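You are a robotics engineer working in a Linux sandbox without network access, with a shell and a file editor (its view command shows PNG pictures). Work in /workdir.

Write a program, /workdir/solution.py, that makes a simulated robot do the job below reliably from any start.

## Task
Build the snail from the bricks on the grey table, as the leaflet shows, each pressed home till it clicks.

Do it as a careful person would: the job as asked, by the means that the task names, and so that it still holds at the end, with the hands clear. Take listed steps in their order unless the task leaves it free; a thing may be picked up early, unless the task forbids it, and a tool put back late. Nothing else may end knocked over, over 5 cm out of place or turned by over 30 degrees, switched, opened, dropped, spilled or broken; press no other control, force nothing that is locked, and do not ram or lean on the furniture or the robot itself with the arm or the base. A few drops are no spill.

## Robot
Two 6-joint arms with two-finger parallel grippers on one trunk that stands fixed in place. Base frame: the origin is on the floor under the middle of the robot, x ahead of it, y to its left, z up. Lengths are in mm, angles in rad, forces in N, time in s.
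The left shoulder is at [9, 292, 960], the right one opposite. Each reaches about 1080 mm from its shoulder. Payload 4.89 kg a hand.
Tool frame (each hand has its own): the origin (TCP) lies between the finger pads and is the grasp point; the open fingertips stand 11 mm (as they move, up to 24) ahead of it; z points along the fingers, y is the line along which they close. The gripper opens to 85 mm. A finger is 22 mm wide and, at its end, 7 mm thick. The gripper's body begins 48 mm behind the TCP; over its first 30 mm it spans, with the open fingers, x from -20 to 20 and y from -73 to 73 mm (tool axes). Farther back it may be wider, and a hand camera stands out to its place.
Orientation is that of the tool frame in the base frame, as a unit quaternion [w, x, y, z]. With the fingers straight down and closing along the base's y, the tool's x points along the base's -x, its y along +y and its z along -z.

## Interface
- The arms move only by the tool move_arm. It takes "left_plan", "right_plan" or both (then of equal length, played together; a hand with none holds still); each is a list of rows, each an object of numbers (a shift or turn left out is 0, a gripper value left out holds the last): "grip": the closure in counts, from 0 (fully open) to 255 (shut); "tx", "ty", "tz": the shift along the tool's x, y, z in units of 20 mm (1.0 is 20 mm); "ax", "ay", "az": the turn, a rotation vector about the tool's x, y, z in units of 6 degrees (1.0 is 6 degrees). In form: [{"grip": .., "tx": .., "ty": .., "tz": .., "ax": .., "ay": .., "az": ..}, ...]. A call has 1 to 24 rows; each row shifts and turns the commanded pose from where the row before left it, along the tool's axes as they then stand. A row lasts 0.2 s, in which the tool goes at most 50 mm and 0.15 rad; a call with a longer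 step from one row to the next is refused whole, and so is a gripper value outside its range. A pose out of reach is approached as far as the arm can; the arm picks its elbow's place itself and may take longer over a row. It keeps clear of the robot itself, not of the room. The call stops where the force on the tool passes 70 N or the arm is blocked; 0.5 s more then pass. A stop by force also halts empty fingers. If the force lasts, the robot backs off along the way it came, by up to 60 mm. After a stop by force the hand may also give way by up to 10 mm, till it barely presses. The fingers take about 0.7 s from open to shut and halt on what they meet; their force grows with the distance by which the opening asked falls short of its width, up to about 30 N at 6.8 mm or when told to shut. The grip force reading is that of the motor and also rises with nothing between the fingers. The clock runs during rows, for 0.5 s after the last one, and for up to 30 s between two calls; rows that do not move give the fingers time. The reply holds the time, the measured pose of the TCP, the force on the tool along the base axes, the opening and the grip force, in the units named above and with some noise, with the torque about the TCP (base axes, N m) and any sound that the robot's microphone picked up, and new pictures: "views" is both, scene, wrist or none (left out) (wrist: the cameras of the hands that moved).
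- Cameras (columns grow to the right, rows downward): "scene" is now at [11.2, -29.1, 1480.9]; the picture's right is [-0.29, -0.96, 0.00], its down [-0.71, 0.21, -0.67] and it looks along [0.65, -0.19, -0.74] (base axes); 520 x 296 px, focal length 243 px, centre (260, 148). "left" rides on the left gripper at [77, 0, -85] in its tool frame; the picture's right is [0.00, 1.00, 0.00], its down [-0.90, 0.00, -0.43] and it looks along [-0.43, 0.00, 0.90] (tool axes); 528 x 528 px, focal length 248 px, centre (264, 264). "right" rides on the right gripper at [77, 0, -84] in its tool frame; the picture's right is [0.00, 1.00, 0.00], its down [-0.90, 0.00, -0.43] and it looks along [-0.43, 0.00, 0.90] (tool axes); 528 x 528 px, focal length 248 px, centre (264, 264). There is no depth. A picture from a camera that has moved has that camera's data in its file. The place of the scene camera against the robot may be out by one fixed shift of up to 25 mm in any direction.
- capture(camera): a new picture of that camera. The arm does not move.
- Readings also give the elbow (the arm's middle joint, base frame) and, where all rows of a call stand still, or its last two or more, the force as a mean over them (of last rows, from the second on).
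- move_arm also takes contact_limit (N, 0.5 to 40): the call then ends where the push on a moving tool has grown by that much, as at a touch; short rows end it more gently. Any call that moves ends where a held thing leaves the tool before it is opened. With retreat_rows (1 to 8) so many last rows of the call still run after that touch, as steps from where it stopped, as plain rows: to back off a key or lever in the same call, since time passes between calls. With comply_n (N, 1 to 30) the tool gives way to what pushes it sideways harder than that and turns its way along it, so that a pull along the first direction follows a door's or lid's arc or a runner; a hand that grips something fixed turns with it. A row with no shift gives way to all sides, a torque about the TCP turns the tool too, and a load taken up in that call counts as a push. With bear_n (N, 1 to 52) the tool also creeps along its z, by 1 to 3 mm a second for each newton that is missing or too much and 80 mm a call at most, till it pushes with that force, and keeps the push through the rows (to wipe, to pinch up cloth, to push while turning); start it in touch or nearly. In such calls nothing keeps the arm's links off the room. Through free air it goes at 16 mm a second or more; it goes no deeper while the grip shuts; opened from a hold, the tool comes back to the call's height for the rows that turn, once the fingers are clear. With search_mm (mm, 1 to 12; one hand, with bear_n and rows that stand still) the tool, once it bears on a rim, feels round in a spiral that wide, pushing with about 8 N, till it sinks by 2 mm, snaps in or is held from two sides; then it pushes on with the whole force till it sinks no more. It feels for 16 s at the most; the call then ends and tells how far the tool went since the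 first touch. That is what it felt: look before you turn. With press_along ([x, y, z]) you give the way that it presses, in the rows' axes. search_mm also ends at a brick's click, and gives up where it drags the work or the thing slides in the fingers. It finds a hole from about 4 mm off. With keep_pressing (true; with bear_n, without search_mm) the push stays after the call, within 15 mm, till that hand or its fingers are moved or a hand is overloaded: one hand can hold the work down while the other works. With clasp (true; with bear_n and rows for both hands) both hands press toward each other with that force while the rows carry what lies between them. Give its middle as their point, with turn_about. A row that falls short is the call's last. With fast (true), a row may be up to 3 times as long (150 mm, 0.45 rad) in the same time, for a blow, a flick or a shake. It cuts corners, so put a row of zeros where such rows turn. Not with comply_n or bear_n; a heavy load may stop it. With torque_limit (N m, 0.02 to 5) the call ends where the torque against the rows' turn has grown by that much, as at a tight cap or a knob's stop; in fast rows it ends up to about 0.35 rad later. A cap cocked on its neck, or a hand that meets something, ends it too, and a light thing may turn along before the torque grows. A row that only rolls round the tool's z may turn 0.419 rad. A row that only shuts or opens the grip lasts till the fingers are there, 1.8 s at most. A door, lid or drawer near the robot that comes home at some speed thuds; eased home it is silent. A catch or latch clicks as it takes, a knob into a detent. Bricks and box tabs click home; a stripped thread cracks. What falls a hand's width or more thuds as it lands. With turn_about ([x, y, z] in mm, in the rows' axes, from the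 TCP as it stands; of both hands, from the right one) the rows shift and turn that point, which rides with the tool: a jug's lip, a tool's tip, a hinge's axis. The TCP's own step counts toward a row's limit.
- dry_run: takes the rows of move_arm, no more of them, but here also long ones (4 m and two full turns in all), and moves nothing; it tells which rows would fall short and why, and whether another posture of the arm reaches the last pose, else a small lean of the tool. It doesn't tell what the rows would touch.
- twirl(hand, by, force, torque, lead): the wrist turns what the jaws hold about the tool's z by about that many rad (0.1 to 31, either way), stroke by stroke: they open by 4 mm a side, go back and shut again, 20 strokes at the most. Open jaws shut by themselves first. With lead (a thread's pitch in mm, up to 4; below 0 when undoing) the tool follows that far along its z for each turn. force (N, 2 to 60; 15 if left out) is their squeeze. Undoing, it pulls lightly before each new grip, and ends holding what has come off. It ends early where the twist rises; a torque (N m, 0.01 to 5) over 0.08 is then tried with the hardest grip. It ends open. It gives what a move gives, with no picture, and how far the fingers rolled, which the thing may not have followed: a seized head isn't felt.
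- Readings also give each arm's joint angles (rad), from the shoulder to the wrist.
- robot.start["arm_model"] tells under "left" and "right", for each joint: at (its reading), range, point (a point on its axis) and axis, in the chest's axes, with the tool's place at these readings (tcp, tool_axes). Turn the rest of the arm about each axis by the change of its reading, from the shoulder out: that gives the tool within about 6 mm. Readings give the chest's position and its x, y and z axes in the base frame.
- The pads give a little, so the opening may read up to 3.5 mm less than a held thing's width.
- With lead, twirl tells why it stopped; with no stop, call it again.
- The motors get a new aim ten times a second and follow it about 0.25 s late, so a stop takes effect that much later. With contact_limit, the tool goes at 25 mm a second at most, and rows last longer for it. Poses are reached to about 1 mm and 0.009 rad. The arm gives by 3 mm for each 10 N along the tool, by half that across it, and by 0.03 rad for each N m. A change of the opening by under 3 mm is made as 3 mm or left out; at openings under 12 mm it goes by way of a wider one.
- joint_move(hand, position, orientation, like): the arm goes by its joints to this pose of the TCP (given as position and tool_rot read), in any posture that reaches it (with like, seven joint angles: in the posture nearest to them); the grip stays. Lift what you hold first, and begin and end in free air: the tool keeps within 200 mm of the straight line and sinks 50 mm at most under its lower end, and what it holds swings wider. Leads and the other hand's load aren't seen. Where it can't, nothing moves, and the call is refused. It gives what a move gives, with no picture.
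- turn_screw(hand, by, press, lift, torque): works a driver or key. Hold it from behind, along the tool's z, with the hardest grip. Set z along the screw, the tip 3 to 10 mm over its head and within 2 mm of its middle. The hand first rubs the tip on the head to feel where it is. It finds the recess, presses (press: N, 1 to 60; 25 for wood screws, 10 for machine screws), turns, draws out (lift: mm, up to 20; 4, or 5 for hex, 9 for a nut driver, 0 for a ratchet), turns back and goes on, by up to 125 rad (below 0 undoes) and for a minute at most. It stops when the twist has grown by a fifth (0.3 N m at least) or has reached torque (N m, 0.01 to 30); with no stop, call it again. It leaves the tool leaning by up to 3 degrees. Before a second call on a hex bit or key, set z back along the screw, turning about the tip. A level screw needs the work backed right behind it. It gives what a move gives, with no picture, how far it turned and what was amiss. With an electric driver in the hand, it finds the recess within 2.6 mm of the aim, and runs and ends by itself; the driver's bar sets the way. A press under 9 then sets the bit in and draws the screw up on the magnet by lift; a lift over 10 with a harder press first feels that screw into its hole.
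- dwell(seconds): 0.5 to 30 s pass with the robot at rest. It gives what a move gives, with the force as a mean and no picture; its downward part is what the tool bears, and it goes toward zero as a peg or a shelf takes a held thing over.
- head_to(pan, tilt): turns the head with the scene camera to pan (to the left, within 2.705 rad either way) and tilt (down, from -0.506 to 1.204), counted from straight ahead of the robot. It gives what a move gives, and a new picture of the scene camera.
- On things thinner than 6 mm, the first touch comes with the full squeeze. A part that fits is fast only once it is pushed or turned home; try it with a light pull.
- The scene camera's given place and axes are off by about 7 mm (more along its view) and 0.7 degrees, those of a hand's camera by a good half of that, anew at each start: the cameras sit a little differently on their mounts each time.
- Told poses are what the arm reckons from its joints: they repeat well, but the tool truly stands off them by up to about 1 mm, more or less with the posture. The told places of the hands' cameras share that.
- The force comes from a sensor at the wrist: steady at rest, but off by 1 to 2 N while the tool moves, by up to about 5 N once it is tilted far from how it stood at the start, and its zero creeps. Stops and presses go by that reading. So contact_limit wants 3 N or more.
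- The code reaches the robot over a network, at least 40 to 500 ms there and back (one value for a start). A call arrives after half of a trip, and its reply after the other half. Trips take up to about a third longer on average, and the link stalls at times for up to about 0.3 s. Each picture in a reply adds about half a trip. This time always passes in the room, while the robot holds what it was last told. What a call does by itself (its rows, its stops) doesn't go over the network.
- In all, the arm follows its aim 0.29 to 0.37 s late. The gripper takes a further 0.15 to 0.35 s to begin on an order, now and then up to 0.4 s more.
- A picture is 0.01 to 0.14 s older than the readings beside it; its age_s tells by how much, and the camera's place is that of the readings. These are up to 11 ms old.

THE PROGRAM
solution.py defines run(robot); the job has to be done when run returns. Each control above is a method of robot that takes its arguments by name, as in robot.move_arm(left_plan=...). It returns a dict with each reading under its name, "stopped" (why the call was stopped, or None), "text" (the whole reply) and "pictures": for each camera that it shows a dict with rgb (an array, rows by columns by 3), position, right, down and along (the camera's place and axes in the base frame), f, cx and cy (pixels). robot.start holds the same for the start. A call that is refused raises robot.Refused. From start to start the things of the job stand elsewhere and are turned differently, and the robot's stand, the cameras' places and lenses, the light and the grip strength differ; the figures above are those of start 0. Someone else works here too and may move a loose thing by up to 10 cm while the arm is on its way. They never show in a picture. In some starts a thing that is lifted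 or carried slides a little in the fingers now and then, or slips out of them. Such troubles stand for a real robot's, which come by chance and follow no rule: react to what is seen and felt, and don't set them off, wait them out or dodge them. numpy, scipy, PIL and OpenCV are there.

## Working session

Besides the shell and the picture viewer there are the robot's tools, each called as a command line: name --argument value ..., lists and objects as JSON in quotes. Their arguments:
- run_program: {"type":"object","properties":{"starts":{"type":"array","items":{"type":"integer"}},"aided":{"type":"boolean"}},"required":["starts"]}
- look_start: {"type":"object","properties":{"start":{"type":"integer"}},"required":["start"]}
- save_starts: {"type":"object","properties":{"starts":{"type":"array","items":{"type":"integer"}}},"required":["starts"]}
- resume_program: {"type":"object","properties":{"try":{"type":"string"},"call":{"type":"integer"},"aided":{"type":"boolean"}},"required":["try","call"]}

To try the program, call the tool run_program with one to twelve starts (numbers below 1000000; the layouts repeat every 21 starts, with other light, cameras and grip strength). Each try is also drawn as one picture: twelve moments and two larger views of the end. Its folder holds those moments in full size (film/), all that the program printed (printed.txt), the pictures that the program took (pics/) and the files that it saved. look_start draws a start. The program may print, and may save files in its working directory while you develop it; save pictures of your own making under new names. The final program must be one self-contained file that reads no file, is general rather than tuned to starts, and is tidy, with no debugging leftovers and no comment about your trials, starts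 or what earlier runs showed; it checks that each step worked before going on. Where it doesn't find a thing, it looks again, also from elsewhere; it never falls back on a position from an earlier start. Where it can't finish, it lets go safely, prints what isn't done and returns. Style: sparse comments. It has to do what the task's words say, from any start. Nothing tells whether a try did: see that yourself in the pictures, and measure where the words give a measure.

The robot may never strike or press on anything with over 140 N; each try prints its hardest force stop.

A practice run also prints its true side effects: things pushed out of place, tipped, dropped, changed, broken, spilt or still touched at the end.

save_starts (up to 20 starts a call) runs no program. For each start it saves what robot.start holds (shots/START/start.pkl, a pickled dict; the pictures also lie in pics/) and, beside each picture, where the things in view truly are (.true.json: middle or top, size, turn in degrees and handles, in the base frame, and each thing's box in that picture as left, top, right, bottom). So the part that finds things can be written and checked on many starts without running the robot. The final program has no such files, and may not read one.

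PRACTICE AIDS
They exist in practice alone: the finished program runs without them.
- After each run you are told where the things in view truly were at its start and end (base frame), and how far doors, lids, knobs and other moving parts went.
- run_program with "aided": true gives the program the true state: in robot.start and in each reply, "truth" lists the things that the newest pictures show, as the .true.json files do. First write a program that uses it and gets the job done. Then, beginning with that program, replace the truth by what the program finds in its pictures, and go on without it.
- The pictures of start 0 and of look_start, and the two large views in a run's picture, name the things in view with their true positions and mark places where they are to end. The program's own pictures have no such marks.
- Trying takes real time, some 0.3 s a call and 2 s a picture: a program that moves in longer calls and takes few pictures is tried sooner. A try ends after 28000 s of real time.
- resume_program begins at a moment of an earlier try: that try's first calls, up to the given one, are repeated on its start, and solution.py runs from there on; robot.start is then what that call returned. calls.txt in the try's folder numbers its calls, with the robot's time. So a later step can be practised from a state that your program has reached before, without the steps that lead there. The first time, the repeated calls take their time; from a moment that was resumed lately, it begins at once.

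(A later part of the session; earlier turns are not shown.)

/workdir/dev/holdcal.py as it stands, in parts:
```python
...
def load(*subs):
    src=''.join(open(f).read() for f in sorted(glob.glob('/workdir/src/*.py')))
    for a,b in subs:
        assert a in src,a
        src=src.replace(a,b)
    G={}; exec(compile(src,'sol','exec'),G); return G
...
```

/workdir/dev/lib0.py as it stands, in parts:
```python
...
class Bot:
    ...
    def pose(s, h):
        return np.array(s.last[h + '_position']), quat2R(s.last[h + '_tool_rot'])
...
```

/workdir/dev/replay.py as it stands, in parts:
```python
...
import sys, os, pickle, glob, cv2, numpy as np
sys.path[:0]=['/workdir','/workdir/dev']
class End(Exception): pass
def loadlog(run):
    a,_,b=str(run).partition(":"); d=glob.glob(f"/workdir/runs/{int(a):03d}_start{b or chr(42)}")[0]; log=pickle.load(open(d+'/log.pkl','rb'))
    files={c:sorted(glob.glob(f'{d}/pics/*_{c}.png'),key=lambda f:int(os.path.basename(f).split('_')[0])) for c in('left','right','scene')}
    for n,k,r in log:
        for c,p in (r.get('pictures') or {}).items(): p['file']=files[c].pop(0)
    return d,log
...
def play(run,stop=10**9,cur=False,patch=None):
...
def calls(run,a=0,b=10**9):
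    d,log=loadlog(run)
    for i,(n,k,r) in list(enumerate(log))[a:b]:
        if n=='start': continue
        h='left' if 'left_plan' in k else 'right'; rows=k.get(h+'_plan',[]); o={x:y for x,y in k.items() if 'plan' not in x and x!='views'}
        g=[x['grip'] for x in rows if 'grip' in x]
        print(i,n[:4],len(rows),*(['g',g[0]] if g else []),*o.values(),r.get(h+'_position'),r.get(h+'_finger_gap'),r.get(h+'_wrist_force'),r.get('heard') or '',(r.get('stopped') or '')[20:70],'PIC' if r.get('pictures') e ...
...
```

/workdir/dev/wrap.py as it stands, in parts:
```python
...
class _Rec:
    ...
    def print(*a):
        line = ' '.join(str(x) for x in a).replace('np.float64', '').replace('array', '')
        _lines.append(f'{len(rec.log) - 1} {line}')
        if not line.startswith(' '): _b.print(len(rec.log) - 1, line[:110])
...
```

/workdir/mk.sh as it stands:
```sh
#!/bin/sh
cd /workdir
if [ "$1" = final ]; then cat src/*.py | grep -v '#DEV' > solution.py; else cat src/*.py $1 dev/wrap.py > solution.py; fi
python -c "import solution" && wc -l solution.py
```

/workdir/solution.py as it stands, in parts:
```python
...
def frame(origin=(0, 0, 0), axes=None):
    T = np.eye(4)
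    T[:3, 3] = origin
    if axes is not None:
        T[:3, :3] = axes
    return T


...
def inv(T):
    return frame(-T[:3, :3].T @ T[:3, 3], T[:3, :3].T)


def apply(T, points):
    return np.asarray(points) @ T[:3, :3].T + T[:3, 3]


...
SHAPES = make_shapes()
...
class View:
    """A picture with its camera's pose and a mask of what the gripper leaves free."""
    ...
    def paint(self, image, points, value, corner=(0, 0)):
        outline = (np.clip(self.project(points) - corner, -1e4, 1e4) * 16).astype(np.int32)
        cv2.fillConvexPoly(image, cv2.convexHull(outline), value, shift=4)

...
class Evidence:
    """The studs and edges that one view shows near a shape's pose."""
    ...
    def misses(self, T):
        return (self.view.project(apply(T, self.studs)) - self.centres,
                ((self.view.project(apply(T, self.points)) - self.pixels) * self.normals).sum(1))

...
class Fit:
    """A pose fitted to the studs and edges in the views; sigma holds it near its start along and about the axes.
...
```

```bash
cd /workdir && python - <<'E'
import sys; sys.path[:0]=['dev']
from replay import *
for run,a,b in (('18:48',159,169),('18:23',156,166),('18:44',152,161),('15:25',155,165),('15:23',153,163)):
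    print('==',run); calls(run,a,b)
    d,log=loadlog(run)
    for k in range(a,b):
        t=log[k][2].get('truth')
        if t and log[k][2].get('pictures'):
            for o in t:
                if 'blue' in o.get('name','') and 'slope' in o.get('name','') or 'red' in o.get('name',''):
                    c=o.get('centre') or o.get('middle')
                    if c and c[2]>780: print('   ',k,{x:o[x] for x in o if x not in('box','size')})
E
```

```text
== 18:48
159 move 1 [746.2, -333.4, 862.3] 31.6 [-0.3, -0.1, 0.6]   
160 move 7 5 [745.9, -333.4, 842.9] 31.6 [0.3, 0.1, 0.7]   PIC
161 move 1 [747.1, -331.5, 843.0] 31.6 [-0.5, 0.6, 0.0]   
162 move 13 14 [747.1, -331.9, 838.5] 31.6 [-0.3, 0.5, 1.8]  ight hand): the force on the tool changed by as mu PIC
163 move 1 g 117 [747.1, -331.9, 838.5] 46.5 [-0.5, 0.6, 0.8]   
164 move 1 [750.9, -330.3, 867.2] 46.5 [-0.4, 0.1, 0.8]   
165 move 1 g 255 [750.8, -330.2, 867.1] 0.0 [-0.5, 0.3, 0.5]   
166 move 17 34 [752.1, -329.6, 854.6] 0.0 [-0.8, 0.6, 4.8]  ight hand): the force on the tool changed by as mu 
167 move 12 52 [-0.1938525202990425, -0.06994708691236824, 0.9785339061096378] [753.2, -329.2, 853.4] 0.0 [9.1, 7.0, 50.6]   
168 move 1 [755.5, -328.8, 852.9] 0.0 [-1.7, 1.3, 4.2]  ght hand): the force on the tool passed its limit  
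    160 {'name': 'red two-by-two brick', 'centre': [744.0, -334.0, 797.0], 'yaw': -56.0, 'tilt': 0, 'foot_top_z': [785.0, 808.0]}
    160 {'name': 'blue two-by-two sloped brick', 'centre': [744.0, -335.0, 824.0], 'yaw': -145.0, 'tilt': 0, 'foot_top_z': [813.0, 836.0]}
    162 {'name': 'red two-by-two brick', 'centre': [744.0, -334.0, 797.0], 'yaw': -56.0, 'tilt': 0, 'foot_top_z': [785.0, 808.0]}
    162 {'name': 'blue two-by-two sloped brick', 'centre': [746.0, -333.0, 820.0], 'yaw': -145.0, 'tilt': 1, 'foot_top_z': [808.0, 832.0]}
== 18:23
156 move 1 [754.1, -358.0, 842.9] 31.7 [0.4, 0.1, -0.1]   
157 move 1 [752.9, -356.8, 843.1] 31.7 [0.7, 0.2, -0.1]   
158 move 1 [752.9, -357.8, 843.3] 31.7 [0.2, 0.4, -0.3]   
159 move 13 14 [752.7, -357.8, 838.6] 31.7 [0.4, 0.6, 1.1]  ight hand): the force on the tool changed by as mu PIC
160 move 1 g 117 [752.9, -357.8, 838.7] 46.5 [0.7, 0.5, -0.2]   
161 move 1 [755.7, -355.4, 867.3] 46.5 [0.2, 0.3, -0.2]   
162 move 1 g 255 [755.6, -355.3, 867.1] 0.0 [0.4, 0.4, -0.4]   
163 move 17 34 [756.1, -354.8, 855.0] 0.0 [0.9, 1.0, 5.2]  ight hand): the force on the tool changed by as mu 
164 move 1 [754.6, -356.2, 861.9] 0.0 [1.2, 0.2, -0.3]   
165 move 2 g 117 [754.6, -356.1, 862.1] 45.9 [1.3, 0.2, -0.2]   PIC
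    159 {'name': 'red two-by-two brick', 'centre': [748.0, -359.0, 797.0], 'yaw': 108.0, 'tilt': 0, 'foot_top_z': [785.0, 808.0]}
    159 {'name': 'blue two-by-two sloped brick', 'centre': [749.0, -359.0, 820.0], 'yaw': -162.0, 'tilt': 0, 'foot_top_z': [808.0, 832.0]}
    165 {'name': 'red two-by-two brick', 'centre': [748.0, -359.0, 797.0], 'yaw': 108.0, 'tilt': 0, 'foot_top_z': [785.0, 808.0]}
    165 {'name': 'blue two-by-two sloped brick', 'centre': [750.0, -359.0, 820.0], 'yaw': -161.0, 'tilt': 1, 'foot_top_z': [808.0, 832.0]}
== 18:44
152 move 1 [757.2, -358.3, 865.6] 31.7 [-0.1, 0.0, -0.4]   
153 move 7 5 [757.1, -358.2, 845.6] 31.7 [0.0, 0.4, 0.6]   PIC
154 move 1 [757.2, -358.5, 843.8] 31.7 [0.3, 0.1, -0.3]   
155 move 13 14 [757.3, -358.4, 839.5] 31.7 [0.0, 0.1, 1.2]  ight hand): the force on the tool changed by as mu PIC
156 move 1 g 117 [757.4, -358.3, 839.5] 46.4 [0.1, 0.3, 0.6]   
157 move 1 [760.2, -358.1, 868.6] 46.4 [0.4, 0.3, -0.7]   
158 move 1 g 255 [760.2, -358.3, 868.2] 0.0 [0.6, 0.0, -0.4]   
159 move 17 34 [759.7, -359.2, 852.0] 0.0 [-0.8, 0.8, 3.6] click ight hand): the force on the tool changed by as mu 
160 move 1 [760.8, -357.5, 862.7] 0.0 [0.2, 0.0, -0.6]   
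    153 {'name': 'red two-by-two brick', 'centre': [753.0, -359.0, 797.0], 'yaw': 108.0, 'tilt': 0, 'foot_top_z': [785.0, 808.0]}
    153 {'name': 'blue two-by-two sloped brick', 'centre': [754.0, -358.0, 826.0], 'yaw': -163.0, 'tilt': 0, 'foot_top_z': [814.0, 838.0]}
    155 {'name': 'red two-by-two brick', 'centre': [753.0, -359.0, 797.0], 'yaw': 108.0, 'tilt': 0, 'foot_top_z': [785.0, 808.0]}
    155 {'name': 'blue two-by-two sloped brick', 'centre': [754.0, -358.0, 820.0], 'yaw': -163.0, 'tilt': 0, 'foot_top_z': [808.0, 832.0]}
== 15:25
155 move 1 [798.7, -307.3, 865.9] 31.4 [0.5, 0.1, 0.2]   
156 move 7 5 [798.6, -307.0, 846.2] 31.4 [0.5, 0.3, 0.3]   PIC
157 move 1 [798.6, -307.2, 844.1] 31.4 [0.6, -0.1, 0.1]   
158 move 12 14 [799.0, -307.1, 840.3] 31.4 [1.2, -0.2, -0.8]  ght hand): the force on the tool changed by as muc PIC
159 move 1 g 117 [799.0, -307.1, 840.4] 45.5 [1.1, 0.0, 0.2]   
160 move 1 [801.9, -309.9, 868.9] 45.5 [0.7, 0.4, 0.2]   
161 move 1 g 255 [801.8, -309.6, 869.0] 0.0 [0.6, 0.6, 0.4]   
162 move 17 34 [803.0, -309.8, 851.6] 0.0 [0.0, 0.7, 4.8]  ight hand): the force on the tool changed by as mu 
163 move 12 52 [802.5, -309.8, 850.8] 0.0 [-10.4, -0.9, 51.7] click  
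164 move 4 [801.7, -309.0, 860.2] 0.0 [0.3, 0.1, -0.2]   
    156 {'name': 'red two-by-two brick', 'centre': [797.0, -306.0, 797.0], 'yaw': -127.0, 'tilt': 1, 'foot_top_z': [785.0, 808.0]}
    156 {'name': 'blue two-by-two sloped brick', 'centre': [796.0, -305.0, 825.0], 'yaw': 143.0, 'tilt': 1, 'foot_top_z': [813.0, 837.0]}
    158 {'name': 'red two-by-two brick', 'centre': [796.0, -305.0, 799.0], 'yaw': -127.0, 'tilt': 0, 'foot_top_z': [787.0, 810.0]}
    158 {'name': 'blue two-by-two sloped brick', 'centre': [796.0, -305.0, 819.0], 'yaw': 143.0, 'tilt': 1, 'foot_top_z': [807.0, 831.0]}
== 15:23
153 move 7 5 [758.5, -358.7, 844.6] 31.7 [0.7, 0.5, -0.2]   PIC
154 move 1 [758.3, -359.5, 842.9] 31.7 [0.3, 0.6, 0.1]   
155 move 1 [757.3, -359.3, 843.0] 31.7 [1.0, 0.1, -0.3]   
156 move 12 14 [757.3, -359.3, 838.6] 31.7 [0.3, 0.4, 0.5]  ght hand): the force on the tool changed by as muc PIC
157 move 1 g 117 [757.3, -359.4, 838.6] 46.5 [0.2, 0.6, 0.0]   
158 move 1 [760.3, -358.0, 866.9] 46.5 [0.4, 0.2, -0.4]   
159 move 1 g 255 [760.3, -357.9, 867.1] 0.0 [0.4, 0.4, -0.6]   
160 move 17 34 [761.6, -357.1, 851.9] 0.0 [-0.2, 0.3, 4.8]  ight hand): the force on the tool changed by as mu 
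161 move 12 52 [761.7, -357.0, 850.4] 0.0 [-10.7, 2.2, 52.9]   
162 move 4 [760.4, -357.3, 861.0] 0.0 [0.7, 0.4, -0.9]   
    153 {'name': 'red two-by-two brick', 'centre': [753.0, -361.0, 796.0], 'yaw': 109.0, 'tilt': 0, 'foot_top_z': [785.0, 808.0]}
    153 {'name': 'blue two-by-two sloped brick', 'centre': [755.0, -360.0, 826.0], 'yaw': -162.0, 'tilt': 0, 'foot_top_z': [814.0, 838.0]}
    156 {'name': 'red two-by-two brick', 'centre': [753.0, -361.0, 796.0], 'yaw': 109.0, 'tilt': 0, 'foot_top_z': [785.0, 808.0]}
    156 {'name': 'blue two-by-two sloped brick', 'centre': [754.0, -361.0, 820.0], 'yaw': -161.0, 'tilt': 0, 'foot_top_z': [808.0, 832.0]}
```

```bash
cd /workdir && sed -n 95,300p src/b_vision.py
```

```text
        points = np.stack(np.broadcast_arrays(xs[None], ys[:, None], 0.0), -1)
        pixels = np.clip(view.project(apply(plane, points)), -9, 9e3).astype(np.float32)
        self.image = cv2.remap(view.bright, pixels, None, cv2.INTER_CUBIC, borderMode=cv2.BORDER_REPLICATE)
        reach = np.arange(-round(7 / step), round(7 / step) + 1) * step
        radius = np.hypot(reach[None], reach[:, None])
        bands = [np.exp(-((radius - r) / 0.6) ** 2) for r in (3.85, 2.1, 5.6)]
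        kernel = sum(w * band / band.sum() for w, band in zip((1, -0.6, -0.4), bands))
        self.score = cv2.filter2D(self.image, -1, kernel.astype(np.float32))

    def roundness(self, xy):
        """Contrast between rim and hole that holds for three quarters of the way round."""
        ring = np.array([heading(a)[:2] for a in np.arange(16) * np.pi / 8])
        rim, hole = (sample(self.image, (xy[:, None] + ring * r - self.first) / self.step) for r in (3.85, 2.1))
        return np.quantile(rim - hole, 0.25, axis=1)

    def studs(self):
        rows, columns = np.nonzero((self.score > 0.04) & (self.score == cv2.dilate(self.score, np.ones((13, 13)))))
        xy = self.first + np.c_[columns, rows] * self.step
        return xy[self.roundness(xy) > 0.015] if len(xy) else xy

    def peaks(self, xy, reach):
        """The best place near each point, and whether it is a clear stud."""
        n = int(reach / self.step) + 1
        cells = np.round((xy - self.first) / self.step).astype(int)
        found, clear = xy.copy(), np.zeros(len(xy), bool)
        for k, (i, j) in enumerate(cells):
            patch = self.score[j - n:j + n + 1, i - n:i + n + 1]
            b, a = np.unravel_index(patch.argmax(), patch.shape)
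            if 0 < min(a, b) and max(a, b) < 2 * n and patch[b, a] > 0.04:
                fine = summit(*patch[b, a - 1:a + 2]), summit(*patch[b - 1:b + 2, a])
                found[k] = self.first + (np.array([i + a - n, j + b - n]) + fine) * self.step
                clear[k] = True
        return found, clear & (self.roundness(found) > 0.015)


def find_studs(view, shape, T, blockers, reach):
    """Model point and pixel of each stud that is found, and the number that should be in view."""
    rims = shape.studs[:, None] + box((-4, 4), (-4, 4), [0])
    studs = shape.studs[view.shows(apply(T, rims.reshape(-1, 3)), blockers).reshape(-1, 4).all(1)]
    if not len(studs) or unit(view.eye - T[:3, 3]) @ T[:3, 2] < 0.35:
        return np.zeros((0, 3)), np.zeros((0, 2)), 0
    plane = T @ frame(UP * studs[0, 2])
    xy, clear = StudMap(view, plane, shape.size[:2] / 2).peaks(studs[:, :2], reach)
    return apply(T, studs[clear]), view.project(apply(plane, np.c_[xy, np.zeros(len(xy))]))[clear], len(studs)


def find_edges(view, shape, T, blockers, reach):
    """Model points on visible edges, their normals in the picture, the edge pixels found, and their strength."""
    eye = apply(inv(T), view.eye)
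    sight = unit(eye - shape.edge)
    a, b = (shape.face_a * sight).sum(1), (shape.face_b * sight).sum(1)
    use = np.where(shape.sharp, (np.maximum(a, b) > 0.03) & (abs(np.minimum(a, b)) > 0.08), a * b < 0)
    use[use] = view.shows(apply(T, shape.edge[use]), [(shape, T), *blockers]) if use.any() else []
    points = shape.edge[use]
    if not len(points):
        return points, np.zeros((0, 2)), np.zeros((0, 2)), np.zeros(0, bool)
    pixels = view.project(apply(T, points))
    along = unit(view.project(apply(T, points + shape.tangent[use])) - pixels)
    normals = along[:, ::-1] * (1, -1)
    steps = np.arange(-reach - 0.5, reach + 0.51, 0.25)
    line = pixels[:, None] + steps[:, None] * normals[:, None]
    profile = sum(sample(view.tones, line + s * along[:, None], cv2.INTER_CUBIC) for s in (-1, 0, 1)) / 3
    change = norm(profile[:, 4:] - profile[:, :-4])
    peak = (change[:, 1:-1] >= change[:, 2:]) & (change[:, 1:-1] > change[:, :-2])
    best = (change[:, 1:-1] * peak * np.exp(-(steps[3:-3] / reach) ** 2)).argmax(1)
    rows = np.arange(len(points))
    low, mid, high = (change[rows, best + k] for k in range(3))
    offset = steps[3:-3][best] + 0.25 * summit(low, mid, high)
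    return points, normals, pixels + offset[:, None] * normals, peak[rows, best] & (mid > 3.0)


class Evidence:
    """The studs and edges that one view shows near a shape's pose."""

    def __init__(self, view, shape, T, blockers, parts, reach):
        self.view, self.reach = view, reach * view.f / norm(view.eye - T[:3, 3])
        placed = [(part, T @ pose) for part, pose in parts]
        studs, centres, due = zip(*(find_studs(view, *body, [*blockers, *placed[k:]], reach + 0.3)
                                    for k, body in enumerate([(shape, T), *placed])))
        self.studs, self.centres, self.due = apply(inv(T), np.vstack(studs)), np.vstack(centres), sum(due)
        self.points, self.normals, self.pixels, self.strong = find_edges(view, shape, T, [*blockers, *placed],
                                                                         max(1.5, self.reach))

    def misses(self, T):
        return (self.view.project(apply(T, self.studs)) - self.centres,
                ((self.view.project(apply(T, self.points)) - self.pixels) * self.normals).sum(1))

    def residuals(self, T):
        of_studs, of_edges = self.misses(T)
        return np.r_[of_studs.ravel() / 0.2, of_edges[self.strong] / (3.0 if len(self.studs) > 1 else 0.7)]

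    def hits(self, T):
        of_studs, of_edges = self.misses(T)
        return norm(of_studs) < max(0.8, 0.65 * self.reach), self.strong & (abs(of_edges) < 0.8 * max(1, self.reach))


class Fit:
    """A pose fitted to the studs and edges in the views; sigma holds it near its start along and about the axes.

    The studs of parts, whose poses are given in the shape's frame, count as well."""

    def __init__(self, views, shape, T, sigma, blockers=(), reaches=(3.0, 1.5, 1.0), axes=None, parts=()):
        start, step, prior = T if axes is None else axes, np.zeros(6), 1 / np.square(sigma)
        rest = inv(start) @ T
        for reach in reaches:
            found = [Evidence(view, shape, T, blockers, parts, reach) for view in views]
            for tolerance in (reach * 3, reach * 1.5, reach * 1.5):
                poses = [start @ nudge(step + d) @ rest for d in np.eye(7, 6, -1) * 1e-4]
                r, *others = (np.concatenate([e.residuals(pose) for e in found]) for pose in poses)
                J, w = (np.array(others) - r) * 1e4, 1 / (1 + (r / tolerance) ** 2)
                step = step - np.linalg.solve((J * w) @ J.T + np.diag(prior), (J * w) @ r + prior * step)
            T = start @ nudge(step) @ rest
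        good, on_edge = (np.concatenate(hits) for hits in zip(*(e.hits(T) for e in found)))
        self.T, self.due = T, sum(e.due for e in found)
        self.studs, self.pixels = np.vstack([e.studs for e in found])[good], np.vstack([e.centres for e in found])[good]
        self.stud_share, self.edge_share = good.sum() / max(self.due, 1), on_edge.sum() / max(len(on_edge), 1)
        self.sound = self.stud_share > 0.7 or (self.stud_share > 0.45 and self.stud_share + self.edge_share > 1.2)
        e = found[0]; self.dbg, self.ids, self.edge_count = (e.points, e.normals, e.pixels, e.strong, *e.misses(T)[::-1]), self.studs, len(e.points)  #DEV


def overlap(view, shape, T, colour, mask):
    """Shares of the silhouette that are in view and that have the colour, and the colour's share just outside."""
    points = apply(T, shape.outline)
    depth = (points - view.eye) @ view.pose[:3, 2]
    pixels = view.project(points)
    if depth.min() < 30 or np.ptp(pixels, axis=0).max() > 600:
        return 0.0, 0.0, 0.0
    band = int(3 * view.f / depth.mean()) + 2
    low, high = pixels.min(0).astype(int) - band - 2, pixels.max(0).astype(int) + band + 2
    grid = np.stack(np.meshgrid(np.arange(low[0], high[0]), np.arange(low[1], high[1])), -1)
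    free, match = sample(mask, grid, cv2.INTER_NEAREST) > 0, sample(view.colour, grid, cv2.INTER_NEAREST) == colour
    body = np.zeros(free.shape, np.uint8)
    view.paint(body, points, 1, low)
    distance = cv2.distanceTransform(1 - body, cv2.DIST_L2, 3)
    inner, rim = cv2.erode(body, np.ones((3, 3))) > 0, (distance > 1.5) & (distance <= band)
    fill, spill = ((match & free & part).sum() / max((free & part).sum(), 1) for part in (inner, rim))
    return min(free[inner].mean(), free[rim].mean()), fill, spill * (colour > 0)


def match_views(a, b, r=4):
    """Pixel pairs of the same corners in two views that differ by a step sideways."""
    corners = cv2.goodFeaturesToTrack(a.rgb.mean(2), 900, 0.002, 4, mask=a.free)
    limits, pairs = np.array(a.free.shape[::-1]), []
    for x, y in corners.reshape(-1, 2).astype(int):
        ends = b.project(a.eye + np.outer((180, 1000), unit(a.rays((x, y)))))
        low, high = (np.clip(p, 0, limits).astype(int) for p in (ends.min(0) - r - 2, ends.max(0) + r + 4))
        if min(x, y, *(limits - 1 - (x, y))) < r or (high - low).min() < 2 * r + 3:
            continue
        score = cv2.matchTemplate(b.rgb[low[1]:high[1], low[0]:high[0]], a.rgb[y - r:y + r + 1, x - r:x + r + 1],
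                                  cv2.TM_CCOEFF_NORMED)
        row, k = np.unravel_index(score.argmax(), score.shape)
        rival = np.where(abs(np.arange(score.shape[1]) - k) > 3, score, 0).max()
        if 0 < k < score.shape[1] - 1 and score[row, k] > max(0.8, rival + 0.08):
            pairs.append([(x, y), low + r + (k + summit(*score[row, k - 1:k + 2]), row)])
    return np.reshape(pairs, (-1, 2, 2)).transpose(1, 0, 2)


def triangulate(a, b, pixels_a, pixels_b):
    u, v = unit(a.rays(pixels_a)), unit(b.rays(pixels_b))
    normal = np.cross(u, v)
    distance = (np.cross(b.eye - a.eye, v) * normal).sum(1) / np.maximum((normal ** 2).sum(1), 1e-9)
    return a.eye + u * distance[:, None], (distance > 120) & (distance < 900)


class Leaflet:
    """The leaning A3 sheet, fitted to points on it, and the wall behind its stand."""

    WIDTH, HEIGHT, DEPTH = 420, 297, 126

    def __init__(self, points, level):
        weights = np.ones(len(points))
        for _ in range(5):
            middle = np.average(points, axis=0, weights=weights)
            normal = np.linalg.svd((points - middle) * weights[:, None], full_matrices=False)[2][2]
            weights = 1 / (1 + ((points - middle) @ normal / 3) ** 2)
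        normal = normal * np.sign(normal[2])
        along = unit(np.cross(UP, normal))
        rise = np.cross(normal, along)
        left, right = np.quantile((points[points[:, 2] > level + 25] - middle) @ along, (0.01, 0.99))
        origin = middle + along * (left + right) / 2 - rise * (middle[2] - level) / rise[2]
        self.face = frame(origin, np.c_[along, rise, normal])
        self.foot = flat(*origin, np.arctan2(along[1], along[0]))
        self.printed, half = (right - left) / 2, max(self.WIDTH - (right - left) / 2, self.WIDTH / 2)
        sheet = apply(self.face, box((-half, half), (0, self.HEIGHT), [0]))
        self.planes = planes_of(np.vstack([sheet, apply(self.foot, box((-half, half), [self.DEPTH], (0, self.HEIGHT)))]))
        self.wall = np.r_[-self.foot[:3, 1], self.foot[:3, 1] @ origin + self.DEPTH][None]

    @staticmethod
    def pick(points):
        """Which points lie on the best plane that leans back a little."""
        best, random = np.zeros(len(points), bool), np.random.default_rng(0)
        for _ in range(1500 if len(points) > 3 else 0):
            a, b, c = points[random.choice(len(points), 3, replace=False)]
            normal = unit(np.cross(b - a, c - a))
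            if 0.1 < abs(normal[2]) < 0.5:
                near = (abs((points - a) @ normal) < 5) & (norm(points - a) < 480)
                best = near if near.sum() > best.sum() else best
        return best

    def mask(self, view):
        rows, columns = view.free.shape
        rays = view.rays(np.stack(np.meshgrid(np.arange(columns), np.arange(rows)), -1)) @ self.face[:3, :3]
        eye = apply(inv(self.face), view.eye)
        t = -eye[2] / np.where(abs(rays[..., 2]) < 1e-9, 1e-9, rays[..., 2])
        x, y = eye[0] + t * rays[..., 0], eye[1] + t * rays[..., 1]
        view.free[(t > 0) & (abs(x) < self.printed + 25) & (y > 5) & (y < self.HEIGHT)] = 0
```

```bash
cd /workdir && python - <<'E'
import glob,re,numpy as np,collections
R=collections.defaultdict(list)
for d in sorted(glob.glob('runs/01[58]_start*')):
    cur=None;n=0
    for l in open(d+'/full.txt'):
        w=l.split()
        if len(w)<2: continue
        if w[1]=='take': cur=w[2]+' '+w[3]; holds=[]; first=True
        if w[1]=='hold': holds.append([float(x) for x in re.findall(r'-?\d+\.\d*',l)][:6])
        if w[1]=='press' and first:
            first=False; v=[float(x) for x in re.findall(r'-?\d+\.\d*',l)][:3]
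            if 'slope' in cur: print(d[5:],cur,w[2],v,[h[:3] for h in holds])
            else: R[cur].append(np.r_[holds[0][:3],holds[-1][:3]])
np.set_printoptions(precision=2,suppress=True)
for k,v in R.items(): print(k,np.median(v,0),np.std(v,0))
E
```

```text
015_start21 yellow slope True [0.45, 0.12, -0.08] [[0.55, -0.2, -0.2], [0.87, -0.28, -0.57]]
015_start21 blue slope True [-0.51, 0.48, -0.34] [[0.62, -0.22, -0.24], [0.02, -0.55, -0.36]]
015_start21 blue slope True [0.0, 0.12, 0.09] [[0.52, 0.98, -0.99], [0.94, 0.15, -0.81]]
015_start22 yellow slope True [-0.23, -0.18, 0.07] [[-1.04, 0.37, 0.01], [0.49, -0.09, -0.44]]
015_start22 blue slope True [-0.22, 0.3, -0.55] [[-0.18, -0.1, 0.1], [0.2, -0.15, 0.4]]
015_start22 blue slope True [-0.06, -0.45, -0.15] [[1.54, 0.06, -0.74], [0.93, 0.24, -0.34]]
015_start23 yellow slope True [0.33, -0.47, 0.54] [[-0.54, -0.59, 0.11], [-0.04, 0.39, -0.84]]
015_start23 blue slope False [-0.65, -0.04, 2.19] [[2.4, -0.43, -1.66], [-0.32, -0.17, -0.02]]
015_start23 blue slope True [-0.53, 0.3, 0.27] [[-0.97, 0.83, -0.32], [-0.39, -0.17, -0.67]]
015_start25 yellow slope True [-0.19, 0.04, 0.09] [[0.29, 0.17, 0.07], [0.04, -0.11, -0.8]]
015_start25 blue slope False [0.11, -0.38, 2.37] [[1.07, -0.28, -3.28], [0.07, 0.15, 0.36]]
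015_start25 blue slope True [-0.11, 0.15, -0.39] [[-0.31, 0.52, -0.62], [1.13, 0.04, -0.44]]
015_start26 yellow slope True [0.48, -0.13, -1.78] [[1.83, 0.12, -1.46], [1.8, 0.26, -1.51]]
015_start26 blue slope True [0.28, -0.15, -0.26] [[0.15, 0.49, 0.37], [0.58, -0.06, 0.16]]
015_start26 blue slope True [-0.1, 0.06, -0.31] [[0.04, 0.11, -0.2], [1.01, 0.03, -0.57]]
015_start28 yellow slope True [0.37, -0.1, -0.04] [[-0.88, -0.09, -0.21], [0.95, -0.14, -0.66]]
015_start28 blue slope False [0.95, -0.12, 3.88] [[0.69, -0.39, -1.18], [0.76, -0.06, -0.81]]
015_start28 blue slope True [0.82, 0.06, -0.48] [[1.53, -1.04, -0.21], [0.98, 0.29, -0.38]]
015_start29 yellow slope True [0.11, 0.41, 0.2] [[0.53, 0.69, -0.87], [1.2, 0.06, -0.95]]
015_start29 blue slope True [-0.28, -0.29, -0.14] [[0.42, 1.22, -0.22], [-0.06, 0.35, -0.3]]
015_start29 blue slope True [0.12, -0.12, 0.28] [[-1.06, 0.26, -0.46], [-0.42, -0.43, -1.12]]
015_start30 yellow slope True [-0.37, 0.17, -0.06] [[-0.63, 1.48, -0.89], [-0.4, 0.09, -0.55]]
015_start30 blue slope True [-0.21, 0.36, -0.12] [[0.44, 1.61, -0.44], [0.11, -0.0, 0.23]]
015_start30 blue slope True [0.41, -0.25, -0.29] [[-0.39, -0.88, -0.65], [0.12, -0.05, -0.97]]
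015_start31 yellow slope True [0.48, -0.39, -0.03] [[-2.32, 0.49, -0.11], [-0.26, 0.25, -0.41]]
015_start31 blue slope True [-0.04, -0.14, -0.13] [[-1.45, -0.28, -0.86], [-0.18, 0.1, -0.84]]
015_start31 blue slope True [0.02, -0.06, -0.54] [[1.0, 0.43, -0.4], [-0.12, -0.19, -0.85]]
015_start32 yellow slope True [-0.03, -0.18, -0.09] [[0.7, -0.5, -0.45], [0.37, -0.02, -0.45]]
015_start32 blue slope True [-0.44, -0.33, -0.13] [[0.28, -1.16, -0.1], [-0.02, 0.13, 0.25]]
015_start32 blue slope True [0.02, 0.08, -0.52] [[1.04, 0.8, -0.19], [-0.44, -0.26, -0.28]]
015_start33 yellow slope True [0.29, -0.14, -2.81] [[0.87, -0.26, -1.39], [2.9, 0.16, -2.74]]
015_start33 blue slope True [-0.22, -0.4, 0.08] [[1.63, -0.48, -1.79], [-0.02, -0.22, 0.14]]
015_start33 blue slope True [0.05, -0.41, -0.67] [[-2.14, 0.56, 0.16], [0.52, 0.07, 0.07]]
015_start34 yellow slope True [0.33, -0.54, -0.12] [[0.51, -0.11, -0.23], [0.5, -0.24, -0.65]]
015_start34 blue slope True [0.16, -0.09, -0.92] [[0.42, -0.67, -0.36], [0.32, 0.04, -0.03]]
015_start34 blue slope True [0.37, -0.01, -0.05] [[-0.4, -0.14, -0.04], [0.83, -0.1, 0.37]]
018_start23 yellow slope True [0.01, -0.21, 0.1] [[-0.44, -0.18, -0.56], [-1.22, -0.13, -0.89]]
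018_start23 blue slope False [-0.19, -0.44, 2.25] [[2.06, -0.99, -1.22], [1.17, -0.05, -1.64]]
018_start23 blue slope True [0.28, 0.09, -0.08] [[-0.59, 1.42, -0.03], [-0.25, -0.55, -0.17]]
018_start42 yellow slope True [0.18, 0.15, -0.15] [[1.35, -0.16, 0.07], [0.16, 0.01, -0.24]]
018_start42 blue slope True [0.37, 0.06, -0.38] [[0.44, 0.28, -0.59], [0.84, -0.02, -0.3]]
018_start42 blue slope True [0.16, 0.19, 0.05] [[-0.35, 0.1, -1.22], [1.16, -0.31, -0.29]]
018_start43 yellow slope True [0.03, 0.01, -0.32] [[0.26, 1.32, 0.88], [-0.51, -0.42, 1.02]]
018_start43 blue slope True [0.33, 0.31, -0.34] [[-0.04, 0.31, 0.72], [-0.38, -0.31, 0.99]]
018_start43 blue slope False [0.06, 0.23, 4.05] [[1.09, -0.32, -1.11], [1.76, -0.03, -1.29]]
018_start44 yellow slope True [0.04, 0.17, 0.23] [[1.42, -0.74, -0.47], [-0.38, 0.28, -0.99]]
018_start44 blue slope False [0.0, 0.06, 2.07] [[2.3, -0.58, -1.9], [-0.26, 0.34, 0.15]]
018_start44 blue slope True [0.08, 0.01, -0.13] [[-0.62, -0.66, -0.64], [0.04, -0.05, -1.12]]
018_start45 yellow slope True [0.03, 0.58, -0.31] [[1.68, -0.28, -0.59], [0.2, -0.08, -0.53]]
018_start45 blue slope True [-0.07, 0.61, -0.28] [[1.54, 0.31, -0.53], [0.25, -0.09, -0.0]]
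018_start45 blue slope True [-0.17, 0.1, -0.27] [[-0.81, 0.02, -0.71], [-0.29, -0.31, -0.77]]
018_start48 yellow slope True [0.21, 0.0, -0.27] [[0.02, 1.01, -0.97], [1.26, 0.2, -1.33]]
018_start48 blue slope False [0.04, 0.23, 1.88] [[0.49, 0.73, -1.3], [1.73, 0.37, -2.08]]
018_start56 yellow slope True [-0.24, 0.07, -1.8] [[0.85, 0.22, -1.44], [1.67, 0.13, -1.68]]
018_start56 blue slope False [-0.06, -0.31, 4.01] [[-0.15, 0.08, -0.06], [0.48, 0.11, 0.03]]
018_start56 blue slope True [-0.48, -0.16, -0.32] [[1.13, -0.15, -0.8], [0.85, -0.05, -1.03]]
018_start57 yellow slope True [0.29, 0.15, 0.27] [[0.21, -0.17, -0.26], [-0.09, -0.21, -0.38]]
018_start57 blue slope True [-0.05, -0.19, 0.23] [[0.74, -0.43, -1.04], [0.68, 0.19, -0.95]]
018_start57 blue slope True [0.19, -0.18, 0.15] [[0.71, 0.13, -0.28], [1.05, -0.08, -0.54]]
018_start58 yellow slope True [-0.05, -0.07, -0.38] [[1.54, -0.24, -0.4], [0.57, 0.28, -0.3]]
018_start58 blue slope True [-0.18, -0.11, -0.23] [[-0.04, -0.05, -1.01], [0.06, 0.04, -0.92]]
018_start58 blue slope True [-0.27, -0.02, -0.17] [[0.36, 0.52, -0.2], [0.51, 0.11, 0.16]]
018_start59 yellow slope False [-0.5, -0.09, 4.49] [[1.0, 0.48, -0.38], [-0.32, 0.28, -0.83]]
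018_start59 blue slope False [0.27, 0.19, 3.67] [[1.86, -0.23, -0.81], [0.41, 0.13, -0.21]]
018_start59 blue slope False [0.17, -0.2, 4.55] [[-0.95, -0.16, -1.31], [1.6, 0.0, -1.33]]
018_start60 yellow slope True [-0.49, 0.28, 0.54] [[0.01, -1.16, -0.72], [-0.4, -0.07, -0.98]]
018_start60 blue slope True [-0.17, 0.4, -0.15] [[0.12, -0.75, -0.82], [-0.13, -0.16, -0.66]]
018_start60 blue slope True [-0.2, -0.25, 0.16] [[-0.03, 0.31, -0.6], [-0.17, 0.28, -1.0]]
018_start61 yellow slope True [0.37, -0.16, 0.23] [[-0.49, -0.23, -0.32], [-0.05, 0.04, -0.51]]
018_start61 blue slope True [-0.44, 0.04, -0.04] [[0.34, -1.18, -1.2], [0.83, -0.05, -0.62]]
018_start61 blue slope True [0.02, -0.2, 0.16] [[-0.21, 1.3, -0.57], [-0.51, -0.5, -0.81]]
yellow 2x4 [-0.01  0.04 -0.03 -0.06  0.04 -0.01] [0.75 0.89 0.32 0.34 0.16 0.23]
yellow 2x3 [ 0.13 -0.11 -0.12  0.27  0.05 -0.2 ] [0.74 0.53 0.43 0.38 0.2  0.31]
blue 2x4 [ 0.03 -0.18 -0.04  0.01 -0.03 -0.05] [0.53 0.74 0.33 0.32 0.2  0.26]
yellow 2x2 [ 0.27  0.15 -0.22  0.46 -0.08  0.04] [0.42 0.51 0.8  0.32 0.25 0.75]
red 2x2 [-0.49 -0.11 -0.27 -0.21  0.04 -0.07] [0.79 0.71 0.65 0.35 0.28 0.39]
pink 2x2 [ 0.09  0.16 -0.11 -0.11  0.1  -0.14] [0.6  0.77 0.5  0.46 0.19 0.38]
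white round [ 0.26  0.02 -0.16  0.35  0.03  0.01] [0.69 0.46 0.33 0.32 0.22 0.42]
```

```bash
cd /workdir && cat > dev/holds.py <<'E'
import sys,pickle,glob,os,io,contextlib,time
sys.path[:0]=['/workdir/dev']
from replay import *
def grab(run):
    out=[]
    def patch(G):
        old=G['Builder'].check_hold
        def ch(B,view):
            k=G['rob'].k; p=G['rob'].log[k][2]['pictures'][B.arm.hand]
            out.append(dict(run=run,k=k,n=len(B.table.built),kind=B.held.kind,colour=B.held.colour,pic={a:b for a,b in p.items() if a!='rgb'},mount=B.mount.copy(),pose=B.arm.pose.copy(),gap=B.arm.gap,hold=B.hold.copy(),
               struct=[(s.kind,B.table.plate@s.pose) for s in B.table.built],plate=B.table.plate.copy()))
            return old(B,view)
        G['Builder'].check_hold=ch
    with contextlib.redirect_stdout(io.StringIO()): play(run,260,patch=patch)
    return out
for run in sys.argv[1:]:
    t=time.time(); o=grab(run); os.makedirs('/workdir/dev/holds',exist_ok=True); pickle.dump(o,open('/workdir/dev/holds/'+run.replace(':','_')+'.pkl','wb')); print(run,len(o),round(time.time()-t),flush=True)
E
(OMP_NUM_THREADS=1 timeout 560 python dev/holds.py 18:23 18:42 18:43 18:44 18:45 18:48 18:56 18:57 18:58 18:59 18:60 18:61 &
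OMP_NUM_THREADS=1 timeout 560 python dev/holds.py 15:21 15:22 15:23 15:25 15:26 15:28 15:29 15:30 15:31 15:32 15:33 15:34 & wait)
```

```text
15:21 22 22
18:23 24 24
15:22 22 24
18:42 22 25
15:23 22 25
18:43 22 24
15:25 22 24
18:44 22 24
15:26 22 24
18:45 22 23
15:28 22 25
18:48 21 36
15:29 22 22
18:56 22 24
15:30 22 23
18:57 22 25
15:31 23 26
18:58 22 24
15:32 22 22
18:59 22 25
15:33 23 30
18:60 22 26
15:34 22 31
18:61 22 25
```

```bash
cd /workdir && sed -n 1,94p src/b_vision.py; for r in runs/01[5-8]_start*; do awk -v r=$r '/ take /{cur=$3" "$4} /   top False|hard top|squared/{ if (cur !~ /slope/) print r, cur, $0}' $r/full.txt; done | cut -c1-150
```

```text
# ---------------------------------------------------------------- pictures

def told_camera(picture):
    u, _, vt = np.linalg.svd(np.array([picture[k] for k in ("right", "down", "along")], float).T)
    return frame(picture["position"], u @ vt)


class View:
    """A picture with its camera's pose and a mask of what the gripper leaves free."""

    def __init__(self, picture, mount=np.eye(4), tool=None, gap=85.0):
        self.rgb = np.asarray(picture["rgb"], np.float32)
        self.f, self.centre = float(picture["f"]), np.array([picture["cx"], picture["cy"]]) - 0.5
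        self.told, self.tool = told_camera(picture), tool
        self.remount(mount)
        self.bright = np.log(cv2.GaussianBlur(self.rgb.max(2), (0, 0), 0.6) + 12)
        red, green, blue = cv2.split(cv2.GaussianBlur(self.rgb, (0, 0), 0.6))
        self.tones = cv2.merge([red - green, green - blue, (red + green + blue) / 4])
        self.free = np.ones(self.rgb.shape[:2], np.uint8)
        if tool is not None:
            for part in finger_parts(gap):
                self.paint(self.free, apply(tool, part), 0)
            self.free = cv2.erode(self.free, np.ones((5, 5), np.uint8))
        grey = np.median(self.rgb[self.free > 0], axis=0) + 1
        hue, self.saturation, value = cv2.split(cv2.cvtColor(cv2.merge([red, green, blue]) / grey, cv2.COLOR_RGB2HSV))
        hue = (hue + 60) % 360 - 60
        self.colour = np.zeros_like(self.free)
        for name, (low, high) in HUES.items():
            vivid = self.saturation * np.minimum(value * 2, 1) > (0.15 if name == "pink" else 0.22)
            self.colour[vivid & (hue > low) & (hue <= high)] = COLOURS.index(name)

    def remount(self, mount):
        self.pose = self.told @ mount
        self.eye = self.pose[:3, 3]

    def project(self, points):
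        local = (points - self.eye) @ self.pose[:3, :3]
        return self.centre + self.f * local[..., :2] / np.maximum(local[..., 2:], 1.0)

    def rays(self, pixels):
        xy = (np.asarray(pixels, float) - self.centre) / self.f
        return xy @ self.pose[:3, :2].T + self.pose[:3, 2]

    def on_level(self, pixels, z):
        rays = self.rays(pixels)
        return self.eye + rays * (z - self.eye[2]) / np.minimum(rays[..., 2:], -1e-3)

    def paint(self, image, points, value, corner=(0, 0)):
        outline = (np.clip(self.project(points) - corner, -1e4, 1e4) * 16).astype(np.int32)
        cv2.fillConvexPoly(image, cv2.convexHull(outline), value, shift=4)

    def pixels_of(self, colour):
        """White counts where a small grey patch is brighter than what lies round it."""
        mask = (self.colour == COLOURS.index(colour)) & (self.free > 0)
        if colour == "white":
            smooth = cv2.medianBlur(self.bright, 3)
            ground = cv2.morphologyEx(cv2.morphologyEx(smooth, cv2.MORPH_CLOSE, np.ones((3, 3))), cv2.MORPH_OPEN,
                                      np.ones((61, 61)))
            mask &= (smooth - ground > 0.12) & (smooth > cv2.medianBlur(np.uint8(smooth * 45), 91) / 45 + 0.1)
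        return np.uint8(mask)

    def crispness(self, outline):
        """How steeply the brightness changes within an outline, which tells a white thing from glare."""
        inside = cv2.dilate(cv2.fillConvexPoly(np.zeros_like(self.free), outline, 1), np.ones((5, 5)))
        inside = inside & self.free & (cv2.dilate(self.colour, np.ones((5, 5))) == 0)
        slope = np.hypot(*(cv2.Sobel(self.bright, -1, dx, 1 - dx) for dx in (0, 1))) / 8
        return np.quantile(slope[inside > 0], 0.85) if inside.any() else 0.0

    def shows(self, points, blockers=()):
        seen = sample(self.free, self.project(points), cv2.INTER_NEAREST) > 0
        seen &= (points - self.eye) @ self.pose[:3, 2] > 20
        for shape, T in blockers:
            back = inv(T)
            seen &= ~shape.hides(apply(back, self.eye), apply(back, points))
        return seen


def sample(image, pixels, how=cv2.INTER_LINEAR):
    grid = np.ascontiguousarray(np.clip(pixels, -9, 9e3), np.float32)
    values = cv2.remap(image, grid.reshape(-1, grid.shape[-2], 2), None, how)
    return values.reshape(grid.shape[:-1] + image.shape[2:])


def summit(before, top, after):
    """Where the parabola through three values peaks, counted from the middle one."""
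    return (after - before) / np.maximum(2 * (2 * top - before - after), 1e-6)


class StudMap:
    """How much each place of a plane looks like the bright rim of a hollow stud."""

    def __init__(self, view, plane, half, step=0.25):
        self.step, self.first = step, -np.array(half, float) - 7
        xs, ys = (np.arange(a, -a, step) for a in self.first)
runs/015_start22 yellow 2x4 46    top False 0.1
runs/015_start22 yellow 2x4 47 hard top True -0.3
runs/015_start25 yellow 2x4 35    top False 0.8
runs/015_start25 yellow 2x4 36 hard top True 0.4
runs/015_start32 yellow 2x4 34    top False 0.3
runs/015_start32 yellow 2x4 35 hard top True -0.1
runs/015_start32 blue 2x4 82    top False -0.2
runs/015_start32 blue 2x4 83 hard top True -0.7
runs/016_start1 white round 227    top False -0.4 [-0.7, 0.3, 2.9]
runs/016_start1 white round 228 hard top False -0.8 [6.3, 2.2, 52.7]
runs/016_start1 white round 235    top False 0.0 [0.4, 0.1, 4.2]
runs/016_start1 white round 236 hard top False -0.7 [0.2, 4.9, 53.6]
runs/016_start1 white round 243    top False 0.2 [-1.1, -1.1, 3.3]
runs/016_start1 white round 244 hard top False -0.5 [9.8, -2.1, 52.3]
runs/016_start12 yellow 2x4 47    top False 0.3 [-1.7, 0.4, 4.2]
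runs/016_start12 yellow 2x4 48 hard top True -0.1 [8.7, -1.0, 52.0]
runs/016_start12 white round 299    top False 0.0 [0.5, 0.1, 4.3]
runs/016_start12 white round 300 hard top False -0.4 [12.7, 0.4, 51.0]
runs/016_start12 white round 307    top False 0.0 [1.2, 0.0, 4.5]
runs/016_start12 white round 308 hard top False -0.7 [7.6, -4.9, 51.6]
runs/016_start12 white round 315    top False -0.1 [-0.2, -0.3, 4.8]
runs/016_start12 white round 316 hard top False -0.7 [14.1, 1.7, 50.6]
runs/016_start22 white round 231    top False -0.2 [-1.1, -0.4, 3.3]
runs/016_start22 white round 232 hard top False -0.5 [6.9, 1.8, 51.6]
runs/016_start22 white round 239    top False 0.1 [0.7, 0.6, 3.1]
runs/016_start22 white round 240 hard top False -0.5 [1.3, 4.5, 52.8]
runs/016_start22 white round 247    top False 0.3 [-0.4, -0.4, 3.2]
runs/016_start22 white round 248 hard top False -0.3 [12.3, 0.4, 51.5]
runs/016_start23 white round 236    top False 0.3 [-0.5, 0.7, 3.7]
runs/016_start23 white round 237 hard top False 0.1 [8.9, 2.6, 51.6]
runs/016_start23 white round 244    top False 0.3 [1.0, 0.7, 3.7]
runs/016_start23 white round 245 hard top False -0.7 [0.6, 0.8, 51.8]
runs/016_start23 white round 252    top False 0.5 [-0.4, 0.0, 4.3]
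runs/016_start23 white round 253 hard top False -0.2 [13.6, 4.3, 49.2]
runs/016_start25 white round 221    top False 0.0 [0.3, 0.6, 3.2]
runs/016_start25 white round 222 hard top False -0.4 [9.5, 2.5, 50.5]
runs/016_start25 white round 229    top False 0.0 [1.2, 0.6, 5.1]
runs/016_start25 white round 230 hard top False -0.9 [0.7, 4.9, 52.3]
runs/016_start25 white round 237    top False -0.1 [0.6, 0.2, 4.5]
runs/016_start25 white round 238 hard top False -0.5 [12.8, -0.5, 51.0]
runs/016_start32 white round 210    top False -0.1 [-1.5, 1.2, 3.2]
runs/016_start32 white round 211 hard top False -0.7 [10.7, 1.9, 50.9]
runs/016_start32 white round 218    top False -0.3 [-0.1, 0.0, 3.7]
runs/016_start32 white round 219 hard top False -0.9 [3.4, 7.1, 51.2]
runs/016_start32 white round 226    top False -0.2 [0.1, 0.6, 3.9]
runs/016_start32 white round 227 hard top False -0.8 [12.4, -0.6, 52.1]
runs/017_start12 white round 278    top False -0.1 [0.0, -0.6, 4.7]
runs/017_start12 white round 279 hard top False -0.4 [4.3, -0.3, 52.0]
runs/017_start12 white round 280 squared False [ 2.   0.  52.6]
runs/017_start12 white round 287    top False -0.2 [-0.5, -1.1, 4.6]
runs/017_start12 white round 288 hard top False -0.9 [1.8, -3.7, 52.9]
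runs/017_start12 white round 289 squared False [-1.3 -3.3 53.8]
runs/017_start12 white round 296    top False -0.0 [-0.9, -1.1, 5.5]
runs/017_start12 white round 297 hard top False -0.7 [5.8, 4.0, 50.8]
runs/017_start12 white round 298 squared False [ 3.7  4.3 51.7]
runs/017_start23 yellow 2x4 39    top False 11.2 [-0.8, 0.1, 4.8]
runs/017_start35 white round 222    top False 0.0 [0.4, -0.2, 3.0]
runs/017_start35 white round 223 hard top False -0.5 [6.8, 2.2, 52.0]
runs/017_start35 white round 224 squared False [ 0.1 -0.4 50.9]
runs/017_start35 white round 231    top False -0.5 [0.6, 0.4, 4.2]
runs/017_start35 white round 232 hard top False -1.1 [-0.1, -1.4, 51.8]
runs/017_start35 white round 233 squared False [-6.8  0.  52.8]
runs/017_start35 white round 240    top False -0.7 [0.5, 0.2, 3.9]
runs/017_start35 white round 241 hard top False -1.6 [6.8, 2.4, 51.7]
runs/017_start35 white round 242 squared False [ 4.4  2.7 50.5]
runs/017_start36 white round 240    top False -0.0 [-0.7, -0.3, 0.4]
runs/017_start36 white round 241 hard top False -0.4 [-0.6, -0.2, 0.3]
runs/017_start36 white round 242 squared False [-1.4  0.7 52.2]
runs/017_start36 white round 249    top False -0.1 [-1.1, -0.5, 0.3]
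runs/017_start36 white round 250 hard top False -0.6 [-1.1, -0.5, 0.0]
runs/017_start36 white round 251 squared False [-3.3  4.7 52.7]
runs/017_start36 white round 258    top False -0.0 [-0.8, -0.3, 0.2]
runs/017_start36 white round 259 hard top False -0.6 [-0.7, -0.4, -0.1]
runs/017_start36 white round 260 squared False [ 0.4 -4.7 53.1]
```

```bash
cd /workdir && ./mk.sh && cat > dev/ht.py <<'E'
import sys,pickle,glob
sys.path[:0]=['/workdir','/workdir/dev']
from replay import *
import solution as S
from solution import *
D=[e for f in sorted(glob.glob('/workdir/dev/holds/*.pkl')) for e in pickle.load(open(f,'rb'))]
# first and second look of each take; true depth = the depth at the grasp
def cases(kind=None):
    prev=None
    for e in D:
        if prev is None or prev['run']!=e['run'] or prev['n']!=e['n'] or e['k']-prev['k']>4: h0=e['hold']
        prev=e
        if kind in (None,e['kind']):
            v=View(dict(e['pic'],rgb=cv2.imread(e['pic']['file'])[:,:,::-1]),e['mount'],e['pose'],e['gap'])
            yield e,v,e['pose']@h0,[(SHAPES[k],T) for k,T in e['struct']]
def fit(e,v,T,st,sigma,reaches=(5,3,1.5,1)):
    sh=SHAPES[e['kind']]; v.paint(v.free,apply(T,sh.outline),1)
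    return Fit([v],sh,T,sigma,st,reaches,frame(T[:3,3],e['pose'][:3,:3]))
E
python - <<'E'
import sys; sys.path[:0]=['dev']
from ht import *
C=list(cases('slope'))
ims=[]
for w in (3.0,1.5,0.7,0.4):
    def res(self,T,w=w):
        a,b=self.misses(T); return np.r_[a.ravel()/0.2,b[self.strong]/w]
    S.Evidence.residuals=res
    out=[]
    for e,v,T,st in C:
        f=fit(e,v,T,st,(4,1.5,4,0.01,0.025,0.015)); d=inv(T)@f.T
        toe=(T[:3,0]@(v.eye-T[:3,3]))>0
        out.append([toe,e['colour']=='blue',*d[:3,3],len(f.studs)])
    out=np.array(out,float)
    for toe in (0,1):
        for blue in (0,1):
            m=(out[:,0]==toe)&(out[:,1]==blue)
            if m.any(): print(w,'toe',toe,'blue',blue,m.sum(),np.quantile(out[m,4],(0,.1,.5,.9,1)),out[m,4].std().round(2),out[m,5].mean())
E
```

```text
1695 solution.py
3.0 toe 0 blue 0 32 [-2.76 -1.51 -0.6   0.06  1.12] 0.74 2.0
3.0 toe 0 blue 1 64 [-2.26 -1.72 -0.77  0.06  0.9 ] 0.69 2.0
3.0 toe 1 blue 0 16 [-1.05 -0.98 -0.54 -0.21  0.11] 0.32 1.9375
3.0 toe 1 blue 1 36 [-3.28 -1.09 -0.62  0.13  0.37] 0.74 2.0
1.5 toe 0 blue 0 32 [-1.24 -0.72 -0.16  0.28  1.31] 0.52 1.96875
1.5 toe 0 blue 1 64 [-1.27 -0.76 -0.17  0.3   0.97] 0.41 2.0
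1.5 toe 1 blue 0 16 [-0.86 -0.76 -0.13  0.04  0.54] 0.35 1.9375
1.5 toe 1 blue 1 36 [-3.24 -0.85 -0.31  0.45  1.14] 0.79 2.0
0.7 toe 0 blue 0 32 [-1.06 -0.51  0.25  1.    1.31] 0.61 1.9375
0.7 toe 0 blue 1 64 [-0.94 -0.3   0.44  1.1   1.66] 0.54 1.9375
0.7 toe 1 blue 0 16 [-0.67 -0.62  0.04  0.33  0.54] 0.35 2.0
0.7 toe 1 blue 1 36 [-3.12 -0.79 -0.37  0.16  7.79] 1.52 1.9722222222222223
0.4 toe 0 blue 0 32 [-1.23 -0.52  0.44  1.44  4.16] 0.97 1.84375
0.4 toe 0 blue 1 64 [-0.56 -0.09  0.68  1.35  4.08] 0.69 1.875
0.4 toe 1 blue 0 16 [-0.75 -0.56  0.16  0.47  0.57] 0.4 2.0
0.4 toe 1 blue 1 36 [-3.05 -0.92 -0.46  0.17  7.69] 1.5 1.9444444444444444
```

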